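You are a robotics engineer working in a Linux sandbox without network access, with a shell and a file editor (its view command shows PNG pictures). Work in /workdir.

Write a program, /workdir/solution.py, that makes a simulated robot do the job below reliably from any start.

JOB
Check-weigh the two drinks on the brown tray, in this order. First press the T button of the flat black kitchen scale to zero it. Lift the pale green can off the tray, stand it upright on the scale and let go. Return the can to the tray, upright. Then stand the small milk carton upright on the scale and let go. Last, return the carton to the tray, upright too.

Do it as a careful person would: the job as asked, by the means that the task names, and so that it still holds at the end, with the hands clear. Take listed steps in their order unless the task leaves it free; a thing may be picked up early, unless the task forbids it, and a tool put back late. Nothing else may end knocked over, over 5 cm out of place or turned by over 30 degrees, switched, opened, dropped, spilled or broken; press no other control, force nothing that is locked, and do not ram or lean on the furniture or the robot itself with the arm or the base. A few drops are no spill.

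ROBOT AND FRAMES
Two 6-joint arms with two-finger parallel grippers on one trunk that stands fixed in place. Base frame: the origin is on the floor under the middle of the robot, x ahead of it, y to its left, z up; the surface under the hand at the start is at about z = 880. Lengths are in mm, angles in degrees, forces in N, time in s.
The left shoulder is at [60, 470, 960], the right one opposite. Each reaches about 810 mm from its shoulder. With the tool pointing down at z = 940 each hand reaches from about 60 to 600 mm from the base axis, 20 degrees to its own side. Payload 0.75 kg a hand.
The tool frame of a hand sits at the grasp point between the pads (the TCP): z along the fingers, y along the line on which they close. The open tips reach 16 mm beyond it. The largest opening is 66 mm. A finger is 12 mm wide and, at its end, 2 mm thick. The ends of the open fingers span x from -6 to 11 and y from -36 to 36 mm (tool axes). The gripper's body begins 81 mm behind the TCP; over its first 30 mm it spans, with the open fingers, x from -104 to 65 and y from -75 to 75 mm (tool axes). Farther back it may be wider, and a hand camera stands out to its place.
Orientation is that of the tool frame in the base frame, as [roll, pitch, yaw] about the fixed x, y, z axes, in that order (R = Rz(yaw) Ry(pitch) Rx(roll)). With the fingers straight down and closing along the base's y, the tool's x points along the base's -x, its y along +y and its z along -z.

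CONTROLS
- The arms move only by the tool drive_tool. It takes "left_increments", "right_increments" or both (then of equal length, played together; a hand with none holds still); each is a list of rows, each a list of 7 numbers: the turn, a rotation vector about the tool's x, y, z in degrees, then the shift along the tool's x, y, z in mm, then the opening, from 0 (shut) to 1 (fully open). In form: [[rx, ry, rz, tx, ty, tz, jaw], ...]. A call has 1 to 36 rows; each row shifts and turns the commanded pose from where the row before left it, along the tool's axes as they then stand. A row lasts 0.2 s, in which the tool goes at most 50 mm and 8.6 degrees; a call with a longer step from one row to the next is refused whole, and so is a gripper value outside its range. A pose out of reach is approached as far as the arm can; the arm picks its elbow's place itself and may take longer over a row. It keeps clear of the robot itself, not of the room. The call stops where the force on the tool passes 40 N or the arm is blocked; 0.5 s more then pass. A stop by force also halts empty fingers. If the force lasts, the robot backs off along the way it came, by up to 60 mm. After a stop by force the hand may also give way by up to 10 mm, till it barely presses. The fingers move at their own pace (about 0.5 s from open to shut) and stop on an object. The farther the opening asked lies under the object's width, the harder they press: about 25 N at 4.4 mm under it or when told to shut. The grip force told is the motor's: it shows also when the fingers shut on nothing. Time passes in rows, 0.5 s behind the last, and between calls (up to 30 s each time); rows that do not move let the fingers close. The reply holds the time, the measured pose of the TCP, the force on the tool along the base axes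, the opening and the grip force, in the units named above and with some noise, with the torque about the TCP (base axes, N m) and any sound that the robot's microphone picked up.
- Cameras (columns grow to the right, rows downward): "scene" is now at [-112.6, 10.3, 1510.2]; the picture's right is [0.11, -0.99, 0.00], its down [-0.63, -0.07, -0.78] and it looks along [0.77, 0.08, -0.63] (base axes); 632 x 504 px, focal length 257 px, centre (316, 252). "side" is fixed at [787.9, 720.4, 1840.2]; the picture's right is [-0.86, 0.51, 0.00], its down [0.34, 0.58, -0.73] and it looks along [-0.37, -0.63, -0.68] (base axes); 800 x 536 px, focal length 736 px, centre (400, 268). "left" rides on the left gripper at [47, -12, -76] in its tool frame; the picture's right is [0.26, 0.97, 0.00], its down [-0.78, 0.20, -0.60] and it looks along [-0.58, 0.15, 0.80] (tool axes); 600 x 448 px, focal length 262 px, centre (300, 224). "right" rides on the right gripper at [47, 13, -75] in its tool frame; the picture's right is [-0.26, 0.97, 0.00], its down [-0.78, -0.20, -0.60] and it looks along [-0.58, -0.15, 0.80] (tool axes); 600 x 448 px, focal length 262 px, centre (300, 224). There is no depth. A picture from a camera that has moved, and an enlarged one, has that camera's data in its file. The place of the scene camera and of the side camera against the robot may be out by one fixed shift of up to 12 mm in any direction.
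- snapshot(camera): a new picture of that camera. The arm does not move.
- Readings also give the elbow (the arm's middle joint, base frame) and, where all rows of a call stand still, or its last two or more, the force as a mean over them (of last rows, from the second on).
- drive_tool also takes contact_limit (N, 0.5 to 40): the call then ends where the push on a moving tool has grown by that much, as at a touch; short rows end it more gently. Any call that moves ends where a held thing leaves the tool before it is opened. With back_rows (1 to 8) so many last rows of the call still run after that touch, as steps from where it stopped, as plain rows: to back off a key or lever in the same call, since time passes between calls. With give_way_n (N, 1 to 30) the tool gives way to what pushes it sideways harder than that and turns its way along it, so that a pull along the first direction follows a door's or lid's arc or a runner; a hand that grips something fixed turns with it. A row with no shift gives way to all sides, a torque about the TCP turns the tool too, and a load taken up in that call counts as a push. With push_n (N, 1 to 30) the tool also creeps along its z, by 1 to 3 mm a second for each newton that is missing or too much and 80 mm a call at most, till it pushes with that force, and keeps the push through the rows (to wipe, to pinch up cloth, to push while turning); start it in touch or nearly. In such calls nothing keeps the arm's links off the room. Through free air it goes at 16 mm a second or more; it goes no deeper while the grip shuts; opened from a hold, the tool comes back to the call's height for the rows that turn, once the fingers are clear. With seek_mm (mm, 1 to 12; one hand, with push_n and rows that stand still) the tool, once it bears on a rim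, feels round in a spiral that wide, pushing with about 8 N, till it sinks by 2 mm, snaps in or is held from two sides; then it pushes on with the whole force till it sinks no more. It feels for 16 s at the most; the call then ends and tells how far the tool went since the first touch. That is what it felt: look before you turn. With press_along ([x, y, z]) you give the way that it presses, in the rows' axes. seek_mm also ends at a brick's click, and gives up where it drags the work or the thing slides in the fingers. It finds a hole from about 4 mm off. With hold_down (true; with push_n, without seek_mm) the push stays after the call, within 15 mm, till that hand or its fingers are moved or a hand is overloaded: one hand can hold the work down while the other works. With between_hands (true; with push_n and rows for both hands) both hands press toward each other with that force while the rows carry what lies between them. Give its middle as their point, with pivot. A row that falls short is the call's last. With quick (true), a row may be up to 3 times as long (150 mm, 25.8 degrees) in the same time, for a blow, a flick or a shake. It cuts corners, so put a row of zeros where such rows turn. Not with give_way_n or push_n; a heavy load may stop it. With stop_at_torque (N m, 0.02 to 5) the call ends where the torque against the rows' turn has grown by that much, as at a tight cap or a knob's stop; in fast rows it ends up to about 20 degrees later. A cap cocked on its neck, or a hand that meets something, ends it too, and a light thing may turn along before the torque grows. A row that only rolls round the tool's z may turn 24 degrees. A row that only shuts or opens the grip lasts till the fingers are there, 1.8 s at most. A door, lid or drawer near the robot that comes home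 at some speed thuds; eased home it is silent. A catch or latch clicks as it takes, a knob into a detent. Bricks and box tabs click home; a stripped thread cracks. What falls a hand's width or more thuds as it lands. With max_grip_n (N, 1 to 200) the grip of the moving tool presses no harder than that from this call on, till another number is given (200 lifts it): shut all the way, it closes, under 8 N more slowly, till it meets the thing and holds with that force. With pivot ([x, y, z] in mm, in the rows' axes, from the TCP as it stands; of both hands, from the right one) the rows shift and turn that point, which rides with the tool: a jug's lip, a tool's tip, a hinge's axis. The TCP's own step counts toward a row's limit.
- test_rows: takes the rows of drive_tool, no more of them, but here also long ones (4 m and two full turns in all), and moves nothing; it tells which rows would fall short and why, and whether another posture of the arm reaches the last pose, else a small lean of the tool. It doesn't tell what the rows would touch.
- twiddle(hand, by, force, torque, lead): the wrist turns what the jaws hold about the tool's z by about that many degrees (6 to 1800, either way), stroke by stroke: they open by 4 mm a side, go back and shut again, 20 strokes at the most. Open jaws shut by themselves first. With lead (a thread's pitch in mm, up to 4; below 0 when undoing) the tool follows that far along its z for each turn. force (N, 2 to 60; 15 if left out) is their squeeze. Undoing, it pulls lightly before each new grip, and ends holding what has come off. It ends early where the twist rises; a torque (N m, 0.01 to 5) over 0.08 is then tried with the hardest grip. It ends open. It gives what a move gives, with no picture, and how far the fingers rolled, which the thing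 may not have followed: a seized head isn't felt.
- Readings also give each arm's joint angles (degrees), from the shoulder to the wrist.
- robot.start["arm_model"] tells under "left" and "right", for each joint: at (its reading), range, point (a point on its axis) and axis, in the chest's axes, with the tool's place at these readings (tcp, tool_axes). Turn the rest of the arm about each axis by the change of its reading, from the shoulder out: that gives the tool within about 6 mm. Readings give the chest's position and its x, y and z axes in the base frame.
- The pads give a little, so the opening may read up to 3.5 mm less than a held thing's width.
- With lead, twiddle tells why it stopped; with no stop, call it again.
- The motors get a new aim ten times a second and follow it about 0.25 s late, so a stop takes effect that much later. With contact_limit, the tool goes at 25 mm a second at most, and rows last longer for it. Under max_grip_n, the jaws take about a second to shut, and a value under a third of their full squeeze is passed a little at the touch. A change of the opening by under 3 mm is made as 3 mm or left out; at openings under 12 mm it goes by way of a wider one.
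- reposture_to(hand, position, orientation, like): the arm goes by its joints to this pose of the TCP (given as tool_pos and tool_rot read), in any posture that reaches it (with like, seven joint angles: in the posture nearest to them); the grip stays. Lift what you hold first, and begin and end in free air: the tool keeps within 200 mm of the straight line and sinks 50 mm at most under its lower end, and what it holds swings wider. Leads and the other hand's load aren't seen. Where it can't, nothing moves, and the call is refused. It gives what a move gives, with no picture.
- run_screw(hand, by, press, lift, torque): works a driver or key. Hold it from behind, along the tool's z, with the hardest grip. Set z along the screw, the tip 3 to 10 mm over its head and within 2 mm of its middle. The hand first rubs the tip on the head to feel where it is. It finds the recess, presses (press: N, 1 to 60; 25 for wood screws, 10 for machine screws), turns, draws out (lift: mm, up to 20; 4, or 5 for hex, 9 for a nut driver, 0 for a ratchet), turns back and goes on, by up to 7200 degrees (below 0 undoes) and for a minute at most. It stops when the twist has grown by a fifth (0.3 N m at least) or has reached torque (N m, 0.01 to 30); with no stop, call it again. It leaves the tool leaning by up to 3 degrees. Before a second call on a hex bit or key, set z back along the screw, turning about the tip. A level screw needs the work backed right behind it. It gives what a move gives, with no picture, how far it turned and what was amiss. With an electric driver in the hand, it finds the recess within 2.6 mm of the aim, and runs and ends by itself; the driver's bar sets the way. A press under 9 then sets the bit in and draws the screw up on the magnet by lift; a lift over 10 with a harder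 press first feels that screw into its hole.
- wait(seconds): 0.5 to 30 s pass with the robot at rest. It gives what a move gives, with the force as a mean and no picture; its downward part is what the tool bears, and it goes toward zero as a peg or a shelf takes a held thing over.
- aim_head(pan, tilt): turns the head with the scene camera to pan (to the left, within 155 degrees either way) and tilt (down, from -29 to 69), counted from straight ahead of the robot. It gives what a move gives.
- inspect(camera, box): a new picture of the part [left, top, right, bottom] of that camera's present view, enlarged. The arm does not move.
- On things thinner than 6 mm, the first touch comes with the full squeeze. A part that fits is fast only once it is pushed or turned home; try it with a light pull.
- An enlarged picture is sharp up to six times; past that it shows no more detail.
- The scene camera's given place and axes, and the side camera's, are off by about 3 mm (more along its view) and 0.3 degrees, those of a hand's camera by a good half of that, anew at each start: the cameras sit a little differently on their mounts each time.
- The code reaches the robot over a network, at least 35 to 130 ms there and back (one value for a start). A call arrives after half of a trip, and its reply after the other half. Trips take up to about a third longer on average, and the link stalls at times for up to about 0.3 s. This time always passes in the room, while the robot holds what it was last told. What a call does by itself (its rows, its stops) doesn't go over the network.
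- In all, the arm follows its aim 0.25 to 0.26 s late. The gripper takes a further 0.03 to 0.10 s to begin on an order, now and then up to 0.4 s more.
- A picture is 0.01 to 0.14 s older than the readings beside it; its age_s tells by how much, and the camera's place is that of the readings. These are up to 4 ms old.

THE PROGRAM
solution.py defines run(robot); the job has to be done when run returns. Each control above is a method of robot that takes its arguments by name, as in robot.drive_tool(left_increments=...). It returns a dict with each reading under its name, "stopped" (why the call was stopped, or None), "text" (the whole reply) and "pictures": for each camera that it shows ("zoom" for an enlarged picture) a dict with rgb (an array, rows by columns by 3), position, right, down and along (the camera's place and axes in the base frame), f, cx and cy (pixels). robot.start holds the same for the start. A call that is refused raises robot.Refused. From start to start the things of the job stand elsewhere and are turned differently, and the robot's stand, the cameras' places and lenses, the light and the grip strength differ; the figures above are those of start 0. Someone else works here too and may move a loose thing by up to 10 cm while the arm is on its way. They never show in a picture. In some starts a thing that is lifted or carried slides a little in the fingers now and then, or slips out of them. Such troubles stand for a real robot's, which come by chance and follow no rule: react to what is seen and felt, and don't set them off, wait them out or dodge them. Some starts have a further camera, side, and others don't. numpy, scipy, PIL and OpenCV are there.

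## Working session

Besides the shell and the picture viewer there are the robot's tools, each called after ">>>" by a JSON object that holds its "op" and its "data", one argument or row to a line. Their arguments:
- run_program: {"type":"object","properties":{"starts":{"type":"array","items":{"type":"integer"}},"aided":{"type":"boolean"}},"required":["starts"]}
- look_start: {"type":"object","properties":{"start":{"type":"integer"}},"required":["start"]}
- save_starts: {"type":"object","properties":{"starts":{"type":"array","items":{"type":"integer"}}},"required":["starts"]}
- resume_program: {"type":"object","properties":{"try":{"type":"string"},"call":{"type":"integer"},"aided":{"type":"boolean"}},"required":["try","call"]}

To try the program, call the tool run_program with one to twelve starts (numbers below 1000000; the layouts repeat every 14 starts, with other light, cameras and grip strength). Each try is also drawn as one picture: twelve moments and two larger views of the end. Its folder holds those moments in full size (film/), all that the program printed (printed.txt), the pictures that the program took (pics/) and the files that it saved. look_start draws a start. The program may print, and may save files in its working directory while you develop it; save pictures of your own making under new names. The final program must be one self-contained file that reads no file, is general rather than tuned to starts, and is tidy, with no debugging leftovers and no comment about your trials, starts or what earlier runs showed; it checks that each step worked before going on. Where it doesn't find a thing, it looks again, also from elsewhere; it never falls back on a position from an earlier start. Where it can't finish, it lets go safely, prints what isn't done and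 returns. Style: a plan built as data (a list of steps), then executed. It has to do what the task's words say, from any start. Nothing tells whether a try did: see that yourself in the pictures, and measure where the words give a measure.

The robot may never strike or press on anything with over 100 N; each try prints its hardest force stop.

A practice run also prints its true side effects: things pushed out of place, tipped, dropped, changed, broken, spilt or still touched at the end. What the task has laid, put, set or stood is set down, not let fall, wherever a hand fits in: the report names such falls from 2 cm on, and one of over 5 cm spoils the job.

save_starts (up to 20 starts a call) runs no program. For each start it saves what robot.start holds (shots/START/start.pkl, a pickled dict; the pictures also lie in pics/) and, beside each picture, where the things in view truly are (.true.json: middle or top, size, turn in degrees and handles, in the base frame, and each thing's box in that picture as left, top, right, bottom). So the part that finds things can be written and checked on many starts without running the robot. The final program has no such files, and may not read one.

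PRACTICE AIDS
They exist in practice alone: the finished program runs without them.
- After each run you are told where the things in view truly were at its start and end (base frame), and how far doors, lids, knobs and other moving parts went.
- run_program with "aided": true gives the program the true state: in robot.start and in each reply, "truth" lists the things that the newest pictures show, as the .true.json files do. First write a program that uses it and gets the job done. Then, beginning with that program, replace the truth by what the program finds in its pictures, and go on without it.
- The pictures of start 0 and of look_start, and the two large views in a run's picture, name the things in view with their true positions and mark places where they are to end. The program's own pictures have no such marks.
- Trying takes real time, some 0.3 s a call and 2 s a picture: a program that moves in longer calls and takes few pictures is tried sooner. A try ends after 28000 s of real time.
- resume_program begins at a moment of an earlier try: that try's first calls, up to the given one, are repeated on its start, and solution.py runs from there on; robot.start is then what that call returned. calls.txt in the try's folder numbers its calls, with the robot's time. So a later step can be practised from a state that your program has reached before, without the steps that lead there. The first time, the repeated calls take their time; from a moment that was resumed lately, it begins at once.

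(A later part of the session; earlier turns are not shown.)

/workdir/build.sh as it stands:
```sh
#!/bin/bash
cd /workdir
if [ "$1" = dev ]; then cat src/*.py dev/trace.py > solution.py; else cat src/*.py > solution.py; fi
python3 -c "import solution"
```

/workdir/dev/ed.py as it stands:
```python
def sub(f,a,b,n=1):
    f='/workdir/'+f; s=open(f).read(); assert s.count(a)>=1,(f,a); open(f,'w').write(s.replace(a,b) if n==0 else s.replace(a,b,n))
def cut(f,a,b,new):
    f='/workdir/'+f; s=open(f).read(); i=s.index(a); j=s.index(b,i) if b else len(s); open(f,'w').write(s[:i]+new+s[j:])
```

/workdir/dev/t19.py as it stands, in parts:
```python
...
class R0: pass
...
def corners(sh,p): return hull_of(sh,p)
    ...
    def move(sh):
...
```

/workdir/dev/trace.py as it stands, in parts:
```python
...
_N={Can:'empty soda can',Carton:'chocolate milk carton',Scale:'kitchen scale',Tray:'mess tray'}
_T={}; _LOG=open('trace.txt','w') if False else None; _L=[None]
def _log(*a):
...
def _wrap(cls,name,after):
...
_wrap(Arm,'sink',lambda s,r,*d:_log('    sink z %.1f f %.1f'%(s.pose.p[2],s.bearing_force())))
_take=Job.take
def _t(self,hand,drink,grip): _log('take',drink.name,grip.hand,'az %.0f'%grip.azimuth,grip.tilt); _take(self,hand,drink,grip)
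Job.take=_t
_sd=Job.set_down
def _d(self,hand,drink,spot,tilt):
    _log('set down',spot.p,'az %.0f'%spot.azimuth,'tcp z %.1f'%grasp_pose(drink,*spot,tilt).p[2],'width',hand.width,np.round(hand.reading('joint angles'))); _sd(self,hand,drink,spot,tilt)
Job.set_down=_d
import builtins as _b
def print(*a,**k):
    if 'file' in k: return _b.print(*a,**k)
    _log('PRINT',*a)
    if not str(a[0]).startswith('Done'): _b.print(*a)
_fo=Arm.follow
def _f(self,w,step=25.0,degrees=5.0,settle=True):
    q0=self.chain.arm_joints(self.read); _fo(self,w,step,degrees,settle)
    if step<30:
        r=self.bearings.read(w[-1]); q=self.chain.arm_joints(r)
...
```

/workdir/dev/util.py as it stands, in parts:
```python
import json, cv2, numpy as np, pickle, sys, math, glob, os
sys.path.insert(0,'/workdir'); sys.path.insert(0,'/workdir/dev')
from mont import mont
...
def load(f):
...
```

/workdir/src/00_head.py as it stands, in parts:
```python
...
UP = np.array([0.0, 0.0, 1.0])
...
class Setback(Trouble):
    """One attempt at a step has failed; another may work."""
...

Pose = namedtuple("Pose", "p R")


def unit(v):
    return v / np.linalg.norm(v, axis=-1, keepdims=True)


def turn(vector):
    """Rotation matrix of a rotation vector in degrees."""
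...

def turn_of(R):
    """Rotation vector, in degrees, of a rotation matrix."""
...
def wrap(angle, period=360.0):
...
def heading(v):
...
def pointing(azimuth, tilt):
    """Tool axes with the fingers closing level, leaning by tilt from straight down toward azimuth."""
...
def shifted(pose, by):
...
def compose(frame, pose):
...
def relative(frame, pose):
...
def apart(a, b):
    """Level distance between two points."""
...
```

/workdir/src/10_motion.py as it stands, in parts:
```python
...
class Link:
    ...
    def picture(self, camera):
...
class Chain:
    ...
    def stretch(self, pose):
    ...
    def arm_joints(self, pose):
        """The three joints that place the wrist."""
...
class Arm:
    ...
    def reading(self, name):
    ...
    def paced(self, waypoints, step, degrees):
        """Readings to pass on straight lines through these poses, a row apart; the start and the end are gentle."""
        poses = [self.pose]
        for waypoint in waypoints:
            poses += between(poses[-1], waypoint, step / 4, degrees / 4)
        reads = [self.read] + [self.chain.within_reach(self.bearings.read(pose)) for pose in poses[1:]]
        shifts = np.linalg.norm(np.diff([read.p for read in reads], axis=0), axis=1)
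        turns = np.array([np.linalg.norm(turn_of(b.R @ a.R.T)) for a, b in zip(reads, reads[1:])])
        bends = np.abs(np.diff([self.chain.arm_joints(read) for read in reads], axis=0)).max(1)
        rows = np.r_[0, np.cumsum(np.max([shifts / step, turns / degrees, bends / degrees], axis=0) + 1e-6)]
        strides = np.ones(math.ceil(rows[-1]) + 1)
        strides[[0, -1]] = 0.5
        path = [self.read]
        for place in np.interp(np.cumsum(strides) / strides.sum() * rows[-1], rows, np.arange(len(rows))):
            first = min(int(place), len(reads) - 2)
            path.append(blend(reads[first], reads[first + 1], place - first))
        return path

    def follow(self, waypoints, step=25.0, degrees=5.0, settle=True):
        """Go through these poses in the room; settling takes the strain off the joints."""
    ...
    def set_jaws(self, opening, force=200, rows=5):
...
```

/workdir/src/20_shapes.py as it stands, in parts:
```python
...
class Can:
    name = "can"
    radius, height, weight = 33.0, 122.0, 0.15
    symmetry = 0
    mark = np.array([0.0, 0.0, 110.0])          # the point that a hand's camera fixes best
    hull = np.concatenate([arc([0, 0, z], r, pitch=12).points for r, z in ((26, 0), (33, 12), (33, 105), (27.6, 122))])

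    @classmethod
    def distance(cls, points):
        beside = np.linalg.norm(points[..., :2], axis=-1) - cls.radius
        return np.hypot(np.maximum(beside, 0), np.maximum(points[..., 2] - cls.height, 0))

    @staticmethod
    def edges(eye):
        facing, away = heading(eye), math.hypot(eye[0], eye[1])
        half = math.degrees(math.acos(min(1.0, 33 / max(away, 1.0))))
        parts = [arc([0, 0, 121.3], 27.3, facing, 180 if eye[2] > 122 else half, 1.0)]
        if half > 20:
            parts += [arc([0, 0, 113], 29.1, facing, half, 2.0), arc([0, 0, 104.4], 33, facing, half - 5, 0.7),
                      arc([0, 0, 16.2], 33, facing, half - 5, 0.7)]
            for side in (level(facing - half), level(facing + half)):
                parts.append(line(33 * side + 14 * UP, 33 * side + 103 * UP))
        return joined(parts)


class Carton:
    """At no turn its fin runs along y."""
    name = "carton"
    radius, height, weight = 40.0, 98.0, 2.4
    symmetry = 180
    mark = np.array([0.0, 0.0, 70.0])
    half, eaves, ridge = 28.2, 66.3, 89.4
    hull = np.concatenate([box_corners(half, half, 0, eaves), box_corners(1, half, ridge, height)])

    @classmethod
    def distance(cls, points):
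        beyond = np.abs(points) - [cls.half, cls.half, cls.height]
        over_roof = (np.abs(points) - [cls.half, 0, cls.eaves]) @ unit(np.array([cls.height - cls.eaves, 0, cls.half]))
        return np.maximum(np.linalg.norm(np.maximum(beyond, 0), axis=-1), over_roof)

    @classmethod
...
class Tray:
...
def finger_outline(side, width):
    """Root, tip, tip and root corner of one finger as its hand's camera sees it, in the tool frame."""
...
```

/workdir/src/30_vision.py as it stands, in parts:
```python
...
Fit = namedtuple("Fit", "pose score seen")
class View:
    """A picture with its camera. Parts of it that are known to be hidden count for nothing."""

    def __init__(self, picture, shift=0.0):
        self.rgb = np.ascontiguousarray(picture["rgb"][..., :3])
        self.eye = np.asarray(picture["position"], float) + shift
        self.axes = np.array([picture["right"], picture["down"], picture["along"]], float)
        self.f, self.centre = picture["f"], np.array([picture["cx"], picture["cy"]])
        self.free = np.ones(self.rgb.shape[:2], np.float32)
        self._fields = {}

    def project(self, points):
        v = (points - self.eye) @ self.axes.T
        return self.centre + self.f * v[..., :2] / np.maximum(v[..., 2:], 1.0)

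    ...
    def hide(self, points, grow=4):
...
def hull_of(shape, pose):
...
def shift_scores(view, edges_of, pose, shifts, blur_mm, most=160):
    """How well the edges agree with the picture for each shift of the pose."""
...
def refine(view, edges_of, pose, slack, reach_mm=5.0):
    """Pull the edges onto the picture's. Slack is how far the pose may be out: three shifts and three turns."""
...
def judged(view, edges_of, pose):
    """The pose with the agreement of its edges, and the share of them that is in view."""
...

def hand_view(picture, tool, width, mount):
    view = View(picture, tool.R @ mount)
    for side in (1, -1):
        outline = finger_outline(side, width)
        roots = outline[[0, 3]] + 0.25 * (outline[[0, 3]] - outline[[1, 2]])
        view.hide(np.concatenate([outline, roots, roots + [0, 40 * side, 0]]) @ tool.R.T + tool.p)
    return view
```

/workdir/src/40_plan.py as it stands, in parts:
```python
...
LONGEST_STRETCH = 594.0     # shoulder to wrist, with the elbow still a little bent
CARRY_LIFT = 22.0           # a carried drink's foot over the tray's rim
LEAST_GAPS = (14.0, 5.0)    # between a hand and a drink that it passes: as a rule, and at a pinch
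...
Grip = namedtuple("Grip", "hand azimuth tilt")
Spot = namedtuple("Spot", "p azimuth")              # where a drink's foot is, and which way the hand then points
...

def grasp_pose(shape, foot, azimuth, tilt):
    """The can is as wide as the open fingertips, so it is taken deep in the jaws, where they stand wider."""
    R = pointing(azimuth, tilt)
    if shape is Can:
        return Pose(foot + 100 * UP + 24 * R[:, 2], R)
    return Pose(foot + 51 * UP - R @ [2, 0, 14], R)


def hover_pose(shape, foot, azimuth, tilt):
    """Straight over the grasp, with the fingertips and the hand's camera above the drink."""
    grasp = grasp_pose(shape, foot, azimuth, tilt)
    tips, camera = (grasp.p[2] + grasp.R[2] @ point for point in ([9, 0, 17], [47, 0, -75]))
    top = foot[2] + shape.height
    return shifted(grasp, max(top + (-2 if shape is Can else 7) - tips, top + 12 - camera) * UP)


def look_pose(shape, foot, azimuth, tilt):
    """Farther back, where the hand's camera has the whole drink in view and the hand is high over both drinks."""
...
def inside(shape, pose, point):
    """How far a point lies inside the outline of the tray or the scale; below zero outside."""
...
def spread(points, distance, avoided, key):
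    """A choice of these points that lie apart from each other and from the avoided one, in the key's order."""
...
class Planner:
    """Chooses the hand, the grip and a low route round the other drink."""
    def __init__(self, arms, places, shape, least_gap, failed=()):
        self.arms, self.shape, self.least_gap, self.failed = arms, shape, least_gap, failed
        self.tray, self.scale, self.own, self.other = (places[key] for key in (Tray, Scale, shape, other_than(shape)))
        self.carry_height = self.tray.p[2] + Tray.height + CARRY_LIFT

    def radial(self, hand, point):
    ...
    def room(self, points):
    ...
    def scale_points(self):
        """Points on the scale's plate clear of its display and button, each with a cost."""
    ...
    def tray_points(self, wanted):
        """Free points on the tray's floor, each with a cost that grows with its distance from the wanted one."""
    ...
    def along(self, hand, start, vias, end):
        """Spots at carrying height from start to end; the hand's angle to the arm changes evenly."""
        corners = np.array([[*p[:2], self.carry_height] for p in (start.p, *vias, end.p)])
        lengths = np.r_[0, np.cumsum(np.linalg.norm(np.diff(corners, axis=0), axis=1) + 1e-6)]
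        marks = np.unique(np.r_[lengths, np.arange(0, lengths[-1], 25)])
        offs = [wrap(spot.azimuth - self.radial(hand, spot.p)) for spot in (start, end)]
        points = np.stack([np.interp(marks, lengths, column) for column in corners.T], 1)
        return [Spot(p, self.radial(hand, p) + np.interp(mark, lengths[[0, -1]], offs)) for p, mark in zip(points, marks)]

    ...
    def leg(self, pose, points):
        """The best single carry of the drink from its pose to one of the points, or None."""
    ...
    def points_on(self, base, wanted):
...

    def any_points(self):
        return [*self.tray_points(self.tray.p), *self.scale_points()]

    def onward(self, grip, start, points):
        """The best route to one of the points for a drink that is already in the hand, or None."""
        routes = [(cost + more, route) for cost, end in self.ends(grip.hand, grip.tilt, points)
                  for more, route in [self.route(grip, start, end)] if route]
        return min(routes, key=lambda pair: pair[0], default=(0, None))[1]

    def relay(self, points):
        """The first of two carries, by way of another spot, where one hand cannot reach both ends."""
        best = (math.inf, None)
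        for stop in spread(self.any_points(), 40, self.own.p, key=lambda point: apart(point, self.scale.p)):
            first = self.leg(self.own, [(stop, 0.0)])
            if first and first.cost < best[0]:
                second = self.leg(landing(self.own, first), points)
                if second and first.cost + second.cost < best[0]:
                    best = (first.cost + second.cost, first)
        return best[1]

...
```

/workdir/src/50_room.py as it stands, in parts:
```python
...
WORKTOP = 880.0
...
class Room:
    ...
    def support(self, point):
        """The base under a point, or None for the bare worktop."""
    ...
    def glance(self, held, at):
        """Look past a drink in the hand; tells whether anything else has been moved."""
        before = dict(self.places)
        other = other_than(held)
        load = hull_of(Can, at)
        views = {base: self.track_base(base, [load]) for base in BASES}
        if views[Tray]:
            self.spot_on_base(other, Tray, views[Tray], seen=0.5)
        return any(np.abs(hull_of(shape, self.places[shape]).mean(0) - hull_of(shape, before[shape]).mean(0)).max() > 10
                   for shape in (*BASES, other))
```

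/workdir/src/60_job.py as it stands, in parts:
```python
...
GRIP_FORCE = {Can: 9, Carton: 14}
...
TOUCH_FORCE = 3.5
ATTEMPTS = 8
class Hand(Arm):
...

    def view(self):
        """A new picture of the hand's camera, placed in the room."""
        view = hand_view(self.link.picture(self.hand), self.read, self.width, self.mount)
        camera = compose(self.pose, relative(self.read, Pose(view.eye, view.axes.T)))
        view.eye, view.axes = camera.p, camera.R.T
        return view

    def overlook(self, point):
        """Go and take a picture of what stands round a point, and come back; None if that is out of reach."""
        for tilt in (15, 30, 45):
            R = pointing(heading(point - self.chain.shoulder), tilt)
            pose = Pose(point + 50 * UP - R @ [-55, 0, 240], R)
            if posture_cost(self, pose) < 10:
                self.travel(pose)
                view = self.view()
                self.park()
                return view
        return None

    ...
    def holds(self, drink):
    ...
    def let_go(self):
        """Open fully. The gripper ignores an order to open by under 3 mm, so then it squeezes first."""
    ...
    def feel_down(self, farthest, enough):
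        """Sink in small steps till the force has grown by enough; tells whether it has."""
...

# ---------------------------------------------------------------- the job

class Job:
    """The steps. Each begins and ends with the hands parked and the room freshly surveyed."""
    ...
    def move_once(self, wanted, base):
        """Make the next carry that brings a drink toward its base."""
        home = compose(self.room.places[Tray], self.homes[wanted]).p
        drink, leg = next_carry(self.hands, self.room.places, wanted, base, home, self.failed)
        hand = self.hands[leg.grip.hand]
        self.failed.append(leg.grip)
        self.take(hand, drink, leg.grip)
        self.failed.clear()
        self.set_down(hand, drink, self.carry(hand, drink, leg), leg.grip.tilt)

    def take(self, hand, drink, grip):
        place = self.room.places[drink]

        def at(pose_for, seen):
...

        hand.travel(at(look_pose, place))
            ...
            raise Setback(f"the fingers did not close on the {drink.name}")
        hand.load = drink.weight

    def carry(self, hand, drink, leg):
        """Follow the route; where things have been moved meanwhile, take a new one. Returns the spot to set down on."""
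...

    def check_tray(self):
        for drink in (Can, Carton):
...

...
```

```bash
cd /workdir && cp -r src src_bak2 && cat > /tmp/e1.py <<'EOF'
import sys; sys.path.insert(0,'/workdir/dev')
from ed import *
sub('src/00_head.py','''def unit(v):''','''ORIGIN = Pose(np.zeros(3), np.eye(3))


def unit(v):''')
sub('src/00_head.py','''Pose = namedtuple("Pose", "p R")


ORIGIN''','''Pose = namedtuple("Pose", "p R")
ORIGIN''')
sub('src/10_motion.py','''        bends = np.abs(np.diff([self.chain.arm_joints(read) for read in reads], axis=0)).max(1)
''','''        # The straighter the arm, the larger the force that is read from the joints' drag, so the slower they go.
        bends = np.abs(np.diff([self.chain.arm_joints(read) for read in reads], axis=0)).max(1)
        bends *= np.interp([self.chain.stretch(read) for read in reads[1:]], [540, 595], [1, 2.5])
''')
sub('src/30_vision.py','''    def __init__(self, picture, shift=0.0):''','''    def __init__(self, picture):''')
sub('src/30_vision.py','''np.asarray(picture["position"], float) + shift''','''np.asarray(picture["position"], float)''')
sub('src/30_vision.py','''    def project(self, points):''','''    def move(self, frame):
        """Take the camera's place as given in this frame, and go over to the frame that this one is given in."""
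        self.eye, self.axes = frame.p + frame.R @ self.eye, self.axes @ frame.R.T

    def project(self, points):''')
cut('src/30_vision.py','def hand_view(',None,'''def hide_fingers(view, width):
    for side in (1, -1):
        outline = finger_outline(side, width)
        roots = outline[[0, 3]] + 0.25 * (outline[[0, 3]] - outline[[1, 2]])
        view.hide(np.concatenate([outline, roots, roots + [0, 40 * side, 0]]))


def in_fingers(view, drink, last):
    """How a held drink sits, in the tool frame. It may have slid down and swung round the pinch since the last fit."""
    def settled(pose):
        for reach in (3.5, 2.0):
            fit = refine(view, drink.edges, pose, [4, 1.5, 4, 2, 4, 2], reach)
            pose = fit.pose
        return fit

    def merit(fit):
        return fit.score - 0.002 * np.linalg.norm(hull_of(drink, fit.pose) - hull_of(drink, last.pose), axis=1).mean()

    fits = [judged(view, drink.edges, last.pose), settled(last.pose)]
    if fits[0].score < last.score - 0.06:
        pinch, up = np.array([0.0, 0.0, drink.pinch_depth]), last.pose.R[:, 2]
        guesses = [Pose(pinch + R @ (last.pose.p - pinch), R @ last.pose.R)
                   for R in (turn([0, angle, 0]) for angle in range(-28, 29, 4))]
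        shifts = np.array([out * np.cross([0, 1, 0], up) - down * up
                           for out in range(-14, 15, 2) for down in range(-6, 41, 2)])
        scores = np.array([shift_scores(view, drink.edges, guess, shifts, 1.5) for guess in guesses])
        for _ in range(12):
            which, where = np.unravel_index(scores.argmax(), scores.shape)
            fits.append(settled(shifted(guesses[which], shifts[where])))
            scores[max(which - 1, 0):which + 2, np.linalg.norm(shifts - shifts[where], axis=1) < 5] = -1
    return max(fits, key=merit)


''')
sub('src/20_shapes.py','''    symmetry = 0
''','''    symmetry = 0
    pinch_depth = -24.0     # it is as wide as the open fingertips, so it is taken deep in the jaws, which are wider
    pinch_heights = [48, 68], [88, 96]          # by the hand's tilt; its top has to stay in view of the hand's camera
''')
sub('src/20_shapes.py','''    symmetry = 180
    mark = np.array([0.0, 0.0, 70.0])''','''    symmetry = 180
    pinch_depth = 14.0
    pinch_heights = [62, 68], [44, 51]          # by the hand's tilt; the hand's camera has to clear the tray's rim
    mark = np.array([0.0, 0.0, 70.0])''')
cut('src/40_plan.py','def grasp_pose(','def hover_pose','''def grasp_pose(shape, foot, azimuth, tilt):
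    R = pointing(azimuth, tilt)
    return Pose(foot + np.interp(tilt, *shape.pinch_heights) * UP - R @ [1, 0, shape.pinch_depth], R)


''')
sub('src/40_plan.py','''CARRY_LIFT = 22.0           # a carried drink's foot over the tray's rim''','''CARRY_LIFT = 15.0           # a carried drink's foot over the tray's rim or floor: one that slips does not fall far
STRETCH = 20.0              # of a carry, between two looks at the drink''')
sub('src/40_plan.py','''        self.carry_height = self.tray.p[2] + Tray.height + CARRY_LIFT
''','')
cut('src/40_plan.py','''        corners = np.array([[*p[:2], self.carry_height]''','''        return [Spot(p, self.radial''','''        corners = np.array([p[:2] for p in (start.p, *vias, end.p)])
        lengths = np.linalg.norm(np.diff(corners, axis=0), axis=1) + 1e-6
        ends = np.r_[0, np.cumsum(lengths)]
        marks = np.unique([mark for a, b in zip(ends, ends[1:]) for mark in np.linspace(a, b, math.ceil((b - a) / STRETCH) + 1)])
        offs = [wrap(spot.azimuth - self.radial(hand, spot.p)) for spot in (start, end)]
        points = np.stack([np.interp(marks, ends, column) for column in corners.T] + [0 * marks], 1)
        dips = np.clip(inside(Tray, self.tray, points) - self.shape.radius - 18, 0, Tray.height - Tray.top)
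        points[:, 2] = WORKTOP + Tray.height + CARRY_LIFT - dips
''')
sub('src/40_plan.py','np.interp(mark, lengths[[0, -1]], offs)','np.interp(mark, ends[[0, -1]], offs)')
sub('src/40_plan.py','''    def onward(self''','''    def points_near(self, near):
        return [(point, apart(point, near)) for point, _ in (*self.tray_points(near), *self.scale_points())]

    def onward(self''')
sub('src/40_plan.py','''    def any_points(self):
        return [*self.tray_points(self.tray.p), *self.scale_points()]

''','')
sub('src/40_plan.py','spread(self.any_points(), 40','spread(self.points_near(self.tray.p), 40')
cut('src/60_job.py','    def view(self):','    def overlook','''    def inner_view(self):
        """A new picture of the hand's camera, placed in the tool frame."""
        view = View(self.link.picture(self.hand))
        view.move(shifted(relative(self.read, ORIGIN), self.mount))
        return view

    def view(self):
        """A new picture of what lies beyond the fingers, placed in the room."""
        view = self.inner_view()
        hide_fingers(view, self.width)
        view.move(self.pose)
        return view

''')
sub('src/60_job.py','''# ---------------------------------------------------------------- the job
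''','''class Load:
    """A drink in a hand. Its hold is its pose in the tool frame, which the hand's camera keeps track of."""

    def __init__(self, hand, drink, seen, floor):
        self.hand, self.drink, self.firm = hand, drink, True
        self.hold = relative(hand.pose, Pose(np.array([*seen.p[:2], floor]), seen.R))
        self.tilt = self.upright_tilt
        self.fit = self.held_fit = in_fingers(hand.inner_view(), drink, Fit(relative(hand.pose, seen), 1.0, 1.0))
        hand.load = drink.weight

    @property
    def upright_tilt(self):
        """The hand's tilt at which the drink is upright."""
        return heading(-self.hold.R[[2, 0], 2])

    @property
    def pose(self):
        return compose(self.hand.pose, self.hold)

    @property
    def lowest(self):
        return hull_of(self.drink, self.pose)[:, 2].min()

    @property
    def spot(self):
        return Spot(self.pose.p, heading(self.hand.pose.R[:, 1]) - 90)

    def tool_pose(self, spot):
        R = pointing(spot.azimuth, self.tilt)
        return Pose(spot.p - [*R[:2] @ self.hold.p, (hull_of(self.drink, self.hold) @ R[2]).min()], R)

    def bring_to(self, spot):
        """First up to the spot's height, then across."""
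        for _ in range(3):
            if self.lowest < spot.p[2] - 4:
                self.hand.follow([shifted(self.hand.pose, (spot.p[2] - self.lowest) * UP)], step=7, settle=False)
        target = self.tool_pose(spot)
        if apart(target.p, self.hand.pose.p) > 5 or np.linalg.norm(turn_of(target.R @ self.hand.pose.R.T)) > 2:
            self.hand.follow([target], step=7, degrees=3, settle=False)

    def has_shifted(self):
        """Look at the drink; if it has moved in the fingers, correct the hold."""
        hand, drink = self.hand, self.drink
        if hand.reading("finger_force") < 2:
            hand.set_jaws(0.5, GRIP_FORCE[drink])
        if not hand.holds(drink):
            raise Setback(f"the {drink.name} has slipped out")
        fit = in_fingers(hand.inner_view(), drink, self.fit)
        if fit.score < 0.4:
            return False
        self.fit = fit
        before, hold = (self.lowest, self.upright_tilt, self.hold), compose(fit.pose, relative(self.held_fit.pose, self.hold))
        self.hold = hold
        sunk, swung = before[0] - self.lowest, abs(before[1] - self.upright_tilt)
        if sunk < 4 and swung < 5:
            self.hold = before[2]
            return False
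        self.held_fit, self.firm = fit, self.firm and sunk < 12 and swung < 12
        return True


# ---------------------------------------------------------------- the job
''')
sub('src/60_job.py','''        self.take(hand, drink, leg.grip)
        self.failed.clear()
        self.set_down(hand, drink, self.carry(hand, drink, leg), leg.grip.tilt)
''','''        load = self.take(hand, drink, leg.grip)
        self.failed.clear()
        self.set_down(load, self.carry(load, leg.route))
''')
cut('src/60_job.py','''        hand.load = drink.weight

    def carry''','    def check_tray','''        return Load(hand, drink, seen, place.p[2])

    def carry(self, load, route):
        """Follow a route, and take a new one when something is amiss. Returns the spot to set the drink down on."""
        base = self.room.support(route[-1].p)
        goal = relative(self.room.places[base], Pose(route[-1].p, np.eye(3)))
        for _ in range(ATTEMPTS):
            if self.goes_well(load, route[:-1]):
                return route[-1]
            route = self.new_route(load, base, compose(self.room.places[base], goal).p)
        raise Setback(f"the {load.drink.name} could not be carried")

    def goes_well(self, load, spots):
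        """Carry from spot to spot till the drink shifts, the arm is stopped or something else has been moved."""
        for number, spot in enumerate(spots):
            try:
                load.bring_to(spot)
            except Setback:
                if load.hand.reading("finger_force") < 2:
                    raise
                load.has_shifted()
                return False
            if load.has_shifted() or number in (0, len(spots) - 1) and self.room.glance(load.drink, load.pose):
                return False
        return True

    def new_route(self, load, base, goal):
        """On to the goal, or, with a poor hold, to the nearest good spot; with the drink as upright as can be."""
        planner, here = Planner(self.hands, self.room.places, load.drink, min(LEAST_GAPS)), load.spot
        near = planner.points_near(here.p)
        choices = [(planner.points_on(base, goal), lean) for lean in (0, -4, 4) if load.firm]
        choices += [(near, side * lean) for lean in range(0, 25, 4) for side in (1, -1)]
        for points, lean in choices:
            route = planner.onward(Grip(load.hand.hand, here.azimuth, load.upright_tilt + lean), here, points)
            if route:
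                load.tilt = load.upright_tilt + lean
                return route
        raise Setback(f"there is no good place left to set the {load.drink.name} down")

    def set_down(self, load, spot):
        hand, drink = load.hand, load.drink
        hand.follow([shifted(load.tool_pose(spot), 9 * UP)], step=3, settle=False)
        if not hand.feel_down(33, TOUCH_FORCE):
            raise Setback(f"nothing was felt under the {drink.name}")
        hand.follow([hand.pose])
        hand.let_go()
        rise = hover_pose(drink, *spot, load.tilt).p - grasp_pose(drink, *spot, load.tilt).p
        hand.follow([shifted(hand.pose, rise + 6 * UP)], step=6)
        hand.follow([look_pose(drink, *spot, load.tilt)], step=20)

''')
sub('src/50_room.py','load = hull_of(Can, at)','load = hull_of(held, at)')
cut('dev/trace.py','_take=Job.take','import builtins','''_take=Job.take
def _t(self,hand,drink,grip):
    _log('take',drink.name,grip.hand,'az %.0f'%grip.azimuth,grip.tilt); r=_take(self,hand,drink,grip); _inh(r,'grasp'); return r
Job.take=_t
def _inh(ld,tag):
    t=_T.get(_N[ld.drink]); h=ld.hand
    seen=compose(h.pose,compose(ld.fit.pose,relative(ld.held_fit.pose,ld.hold)))
    _log('   inhand',ld.drink.name,tag,'fit %.2f'%ld.fit.score,'low %.0f'%hull_of(ld.drink,seen)[:,2].min(),'lean %.0f'%turn_of(seen.R@turn(-heading(seen.R[:,0])*UP)).dot(h.pose.R[:,1]),'held %.0f'%ld.lowest,
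         '| true low %.0f tilt %.0f'%(t['foot_top_z'][0],t['tilt']) if t else '','w',h.width,h.reading('finger_force'),'f',np.round(h.reading('ft_force')),'xy',ld.pose.p[:2].round(),'firm' if ld.firm else 'POOR')
_wrap(Load,'has_shifted',lambda s,r:_inh(s,'SHIFT' if r else 'same'))
_wrap(Job,'new_route',lambda s,r,ld,*a:_log('  new route',len(r),r[-1].p,'tilt %.0f upright %.0f'%(ld.tilt,ld.upright_tilt)))
_sd=Job.set_down
def _d(self,ld,spot):
    _log('set down',spot.p,'az %.0f'%spot.azimuth,'tcp z %.1f'%ld.tool_pose(spot).p[2],'width',ld.hand.width,np.round(ld.hand.reading('joint angles'))); _sd(self,ld,spot)
Job.set_down=_d
''')
EOF
python3 /tmp/e1.py && ./build.sh dev && grep -n "any_points\|hand_view\|carry_height" src/* dev/t19.py; python3 dev/t19.py none 14 2>&1 | tail -20
```

```text
12 none None Dl74 Dr55 Dl62 Dl62  2s
12 none None Dl74 Dr55 Dl62 Dl62  2s
12 none None Dl74 Dr55 Dl62 Dl62  2s
12 none None Dl74 Dr55 Dl62 Dl62  2s
12 none None Dl74 Dr55 Dl62 Dl62  2s
13 none None Dr40 Dr40 Rl48Dr40 Dr48  3s
13 none None Dr40 Dr40 Rl48Dr40 Dr48  3s
13 none None Dr40 Dr40 Rl48Dr40 Dr48  3s
13 none None Dr40 Dr40 Rl48Dr40 Dr48  3s
13 none None Dr40 Dr40 Rl48Dr40 Dr48  3s
13 none None Dr40 Dr40 Rl48Dr40 Dr48  3s
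13 none None Dr40 Dr40 Rl48Dr40 Dr48  3s
13 none None Dr40 Dr40 Rl48Dr40 Dr48  3s
13 none None Dr40 Dr40 Rl48Dr40 Dr48  3s
13 none None Dr40 Dr40 Rl48Dr40 Dr48  3s
13 none None Dr40 Dr40 Rl48Dr40 Dr48  3s
13 none None Dr40 Dr40 Rl48Dr40 Dr48  3s
13 none None Dr40 Dr40 Rl48Dr40 Dr48  3s
13 none None Dr40 Dr40 Rl48Dr40 Dr48  3s
196 Counter({'D': 784, 'r': 364, 'R': 14}) max t 3.4736592769622803
```

```bash
cd /workdir && cat > dev/inject.py <<'EOF'

# ---- practice only: slacken the grip at a random stretch, to exercise the recovery
import random as _r
_rng=_r.Random(); _plan={}
_carry0=Job.carry
def _carry(self,load,route):
    if 'seed' not in _plan: _plan['seed']=1; _plan['n']=0; _rng.seed(str(self.link.robot.start['left_tool_pos']))
    _plan['at']=_rng.randrange(1,max(2,len(route)-1)) if _rng.random()<0.6 and _plan['n']<4 else -1; _plan['k']=0
    return _carry0(self,load,route)
Job.carry=_carry
_bring0=Load.bring_to
def _bring(self,spot):
    if _plan['k']==_plan['at']:
        _plan['n']+=1; _log('   INJECT',self.drink.name,spot.p); self.hand.jaw=min(0.985,(self.hand.width+4.5)/66)
    _plan['k']+=1
    _bring0(self,spot)
Load.bring_to=_bring
EOF
./build.sh dev; cat dev/inject.py >> solution.py; python3 -c "import solution"
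```

```text
(no output)
```

>>> {"op": "run_program", "data": {
  "starts": [0,1,2],
  "aided": true
}}

```text
start 0: the program ran to its end; ended at 537 s after 422 calls; force stops 0; side effects: none; picture: runs/021_start0/film.png
truly, at the start (base frame, mm): kitchen scale tare button middle [359.0, -286.0, 899.0], slid to -0.0 (shut 0.0, open 2.0); empty soda can middle [480.0, 70.0, 945.0], turned -90.0 degrees; kitchen scale middle [375.0, -185.0, 889.0], turned -42.0 degrees; mess tray middle [480.0, 120.0, 890.0], turned 0.0 degrees; chocolate milk carton middle [480.0, 200.0, 933.0], turned -90.0 degrees
truly, at the end (base frame, mm): kitchen scale tare button middle [359.0, -286.0, 899.0], slid to -0.0 (shut 0.0, open 2.0); empty soda can middle [478.0, 65.0, 945.0], turned -81.0 degrees; kitchen scale middle [375.0, -185.0, 889.0], turned -42.0 degrees; mess tray middle [480.0, 120.0, 890.0], turned 0.0 degrees; chocolate milk carton middle [388.0, 161.0, 933.0], turned -157.0 degrees; orange middle [366.0, -659.0, 921.0], turned -101.0 degrees; salad spinner crank middle [284.0, 750.0, 947.0], turned to 0.0 degrees (shut 0.0, open 360.0); orange middle [440.0, -678.0, 919.0], turned -52.0 degrees; orange middle [354.0, -735.0, 918.0], turned -39.0 degrees
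truly, parts that move: kitchen scale tare button slides from 0 (shut) to 2 (open) mm: -0 at the start, -0 to 2 on the way, -0 at the end; salad spinner crank turns from 0 (shut) to 360 (open) degrees: 0 at the start, 0 to 0 on the way, 0 at the end; third island back left drawer slides from 0 (shut) to 260 (open) mm: 0 at the start, 0 to 0 on the way, 0 at the end

start 1: the program ran to its end; ended at 212 s after 153 calls; force stops 0; side effects: soda can tipped; picture: runs/021_start1/film.png
truly, at the start (base frame, mm): kitchen scale tare button middle [436.0, -251.0, 899.0], slid to -0.0 (shut 0.0, open 2.0); empty soda can middle [480.0, 120.0, 945.0], turned -90.0 degrees; kitchen scale middle [374.0, -170.0, 889.0], turned 5.0 degrees; mess tray middle [480.0, 170.0, 890.0], turned 0.0 degrees; chocolate milk carton middle [480.0, 250.0, 933.0], turned -90.0 degrees; orange middle [354.0, -685.0, 918.0], turned -39.0 degrees; orange middle [356.0, -782.0, 920.0], turned -171.0 degrees; orange middle [366.0, -610.0, 921.0], turned -101.0 degrees; orange middle [451.0, -708.0, 919.0], turned 135.0 degrees; orange crate middle [440.0, -770.0, 935.0], turned -94.0 degrees; orange middle [440.0, -628.0, 919.0], turned -52.0 degrees; orange middle [453.0, -780.0, 920.0], turned 53.0 degrees; orange middle [335.0, -854.0, 919.0], turned 124.0 degrees; orange middle [440.0, -865.0, 920.0], turned -141.0 degrees; orange middle [542.0, -617.0, 921.0], turned 125.0 degrees; orange middle [340.0, -941.0, 921.0], turned -107.0 degrees
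truly, at the end (base frame, mm): kitchen scale tare button middle [435.0, -252.0, 899.0], slid to -0.0 (shut 0.0, open 2.0); empty soda can middle [388.0, 3.0, 923.0], turned -149.0 degrees; kitchen scale middle [374.0, -170.0, 889.0], turned 4.0 degrees; mess tray middle [480.0, 170.0, 890.0], turned 0.0 degrees; chocolate milk carton middle [480.0, 250.0, 933.0], turned -90.0 degrees; orange middle [366.0, -610.0, 921.0], turned -101.0 degrees; orange middle [440.0, -628.0, 919.0], turned -52.0 degrees; orange middle [354.0, -685.0, 918.0], turned -39.0 degrees
truly, parts that move: kitchen scale tare button slides from 0 (shut) to 2 (open) mm: -0 at the start, -0 to 2 on the way, -0 at the end; third island back left drawer slides from 0 (shut) to 260 (open) mm: 0 at the start, 0 to 0 on the way, 0 at the end; bread bin lid turns from 0 (shut) to 78 (open) degrees: -0 at the start, -0 to -0 on the way, -0 at the end
Trying again: the can has slipped out.
Stopped: the can cannot be found standing upright. Not done: stand the can on the scale and let go; return the can to the tray; stand the carton on the scale and let go; return the carton to the tray; check that both drinks stand on the tray.

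start 2: the program ran to its end; ended at 491 s after 350 calls; force stops 0; side effects: none; picture: runs/021_start2/film.png
truly, at the start (base frame, mm): kitchen scale tare button middle [543.0, -273.0, 899.0], slid to -0.0 (shut 0.0, open 2.0); empty soda can middle [480.0, 120.0, 945.0], turned -90.0 degrees; kitchen scale middle [477.0, -195.0, 889.0], turned 8.0 degrees; mess tray middle [480.0, 170.0, 890.0], turned 0.0 degrees; chocolate milk carton middle [480.0, 250.0, 933.0], turned -90.0 degrees; orange middle [354.0, -685.0, 918.0], turned -39.0 degrees; orange middle [356.0, -782.0, 920.0], turned -171.0 degrees; orange middle [366.0, -609.0, 921.0], turned -101.0 degrees; orange middle [451.0, -708.0, 919.0], turned 135.0 degrees; orange crate middle [440.0, -770.0, 935.0], turned -94.0 degrees; orange middle [336.0, -854.0, 919.0], turned 124.0 degrees; orange middle [453.0, -780.0, 920.0], turned 53.0 degrees; orange middle [440.0, -628.0, 919.0], turned -52.0 degrees; orange middle [440.0, -865.0, 920.0], turned -141.0 degrees; orange middle [340.0, -940.0, 921.0], turned -107.0 degrees; orange middle [543.0, -617.0, 921.0], turned 125.0 degrees
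truly, at the end (base frame, mm): kitchen scale tare button middle [543.0, -273.0, 899.0], slid to -0.0 (shut 0.0, open 2.0); empty soda can middle [448.0, 104.0, 945.0], turned -100.0 degrees; kitchen scale middle [477.0, -195.0, 889.0], turned 8.0 degrees; mess tray middle [478.0, 167.0, 890.0], turned 1.0 degrees; chocolate milk carton middle [343.0, 79.0, 941.0], turned -106.0 degrees; orange middle [366.0, -609.0, 921.0], turned -101.0 degrees; orange middle [440.0, -628.0, 919.0], turned -52.0 degrees; orange middle [354.0, -685.0, 918.0], turned -39.0 degrees
truly, parts that move: kitchen scale tare button slides from 0 (shut) to 2 (open) mm: -0 at the start, -0 to 2 on the way, -0 at the end; bread bin lid turns from 0 (shut) to 78 (open) degrees: -0 at the start, -0 to -0 on the way, -0 at the end; third island back left drawer slides from 0 (shut) to 260 (open) mm: 0 at the start, 0 to 0 on the way, 0 at the end
Trying again: the left arm was stopped: stopped in row 6 (left hand): the held thing left the tool; the commanded pose is now the measured one.
Stopped: the carton cannot be found standing upright. Not done: stand the carton on the scale and let go; return the carton to the tray; check that both drinks stand on the tray.
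```

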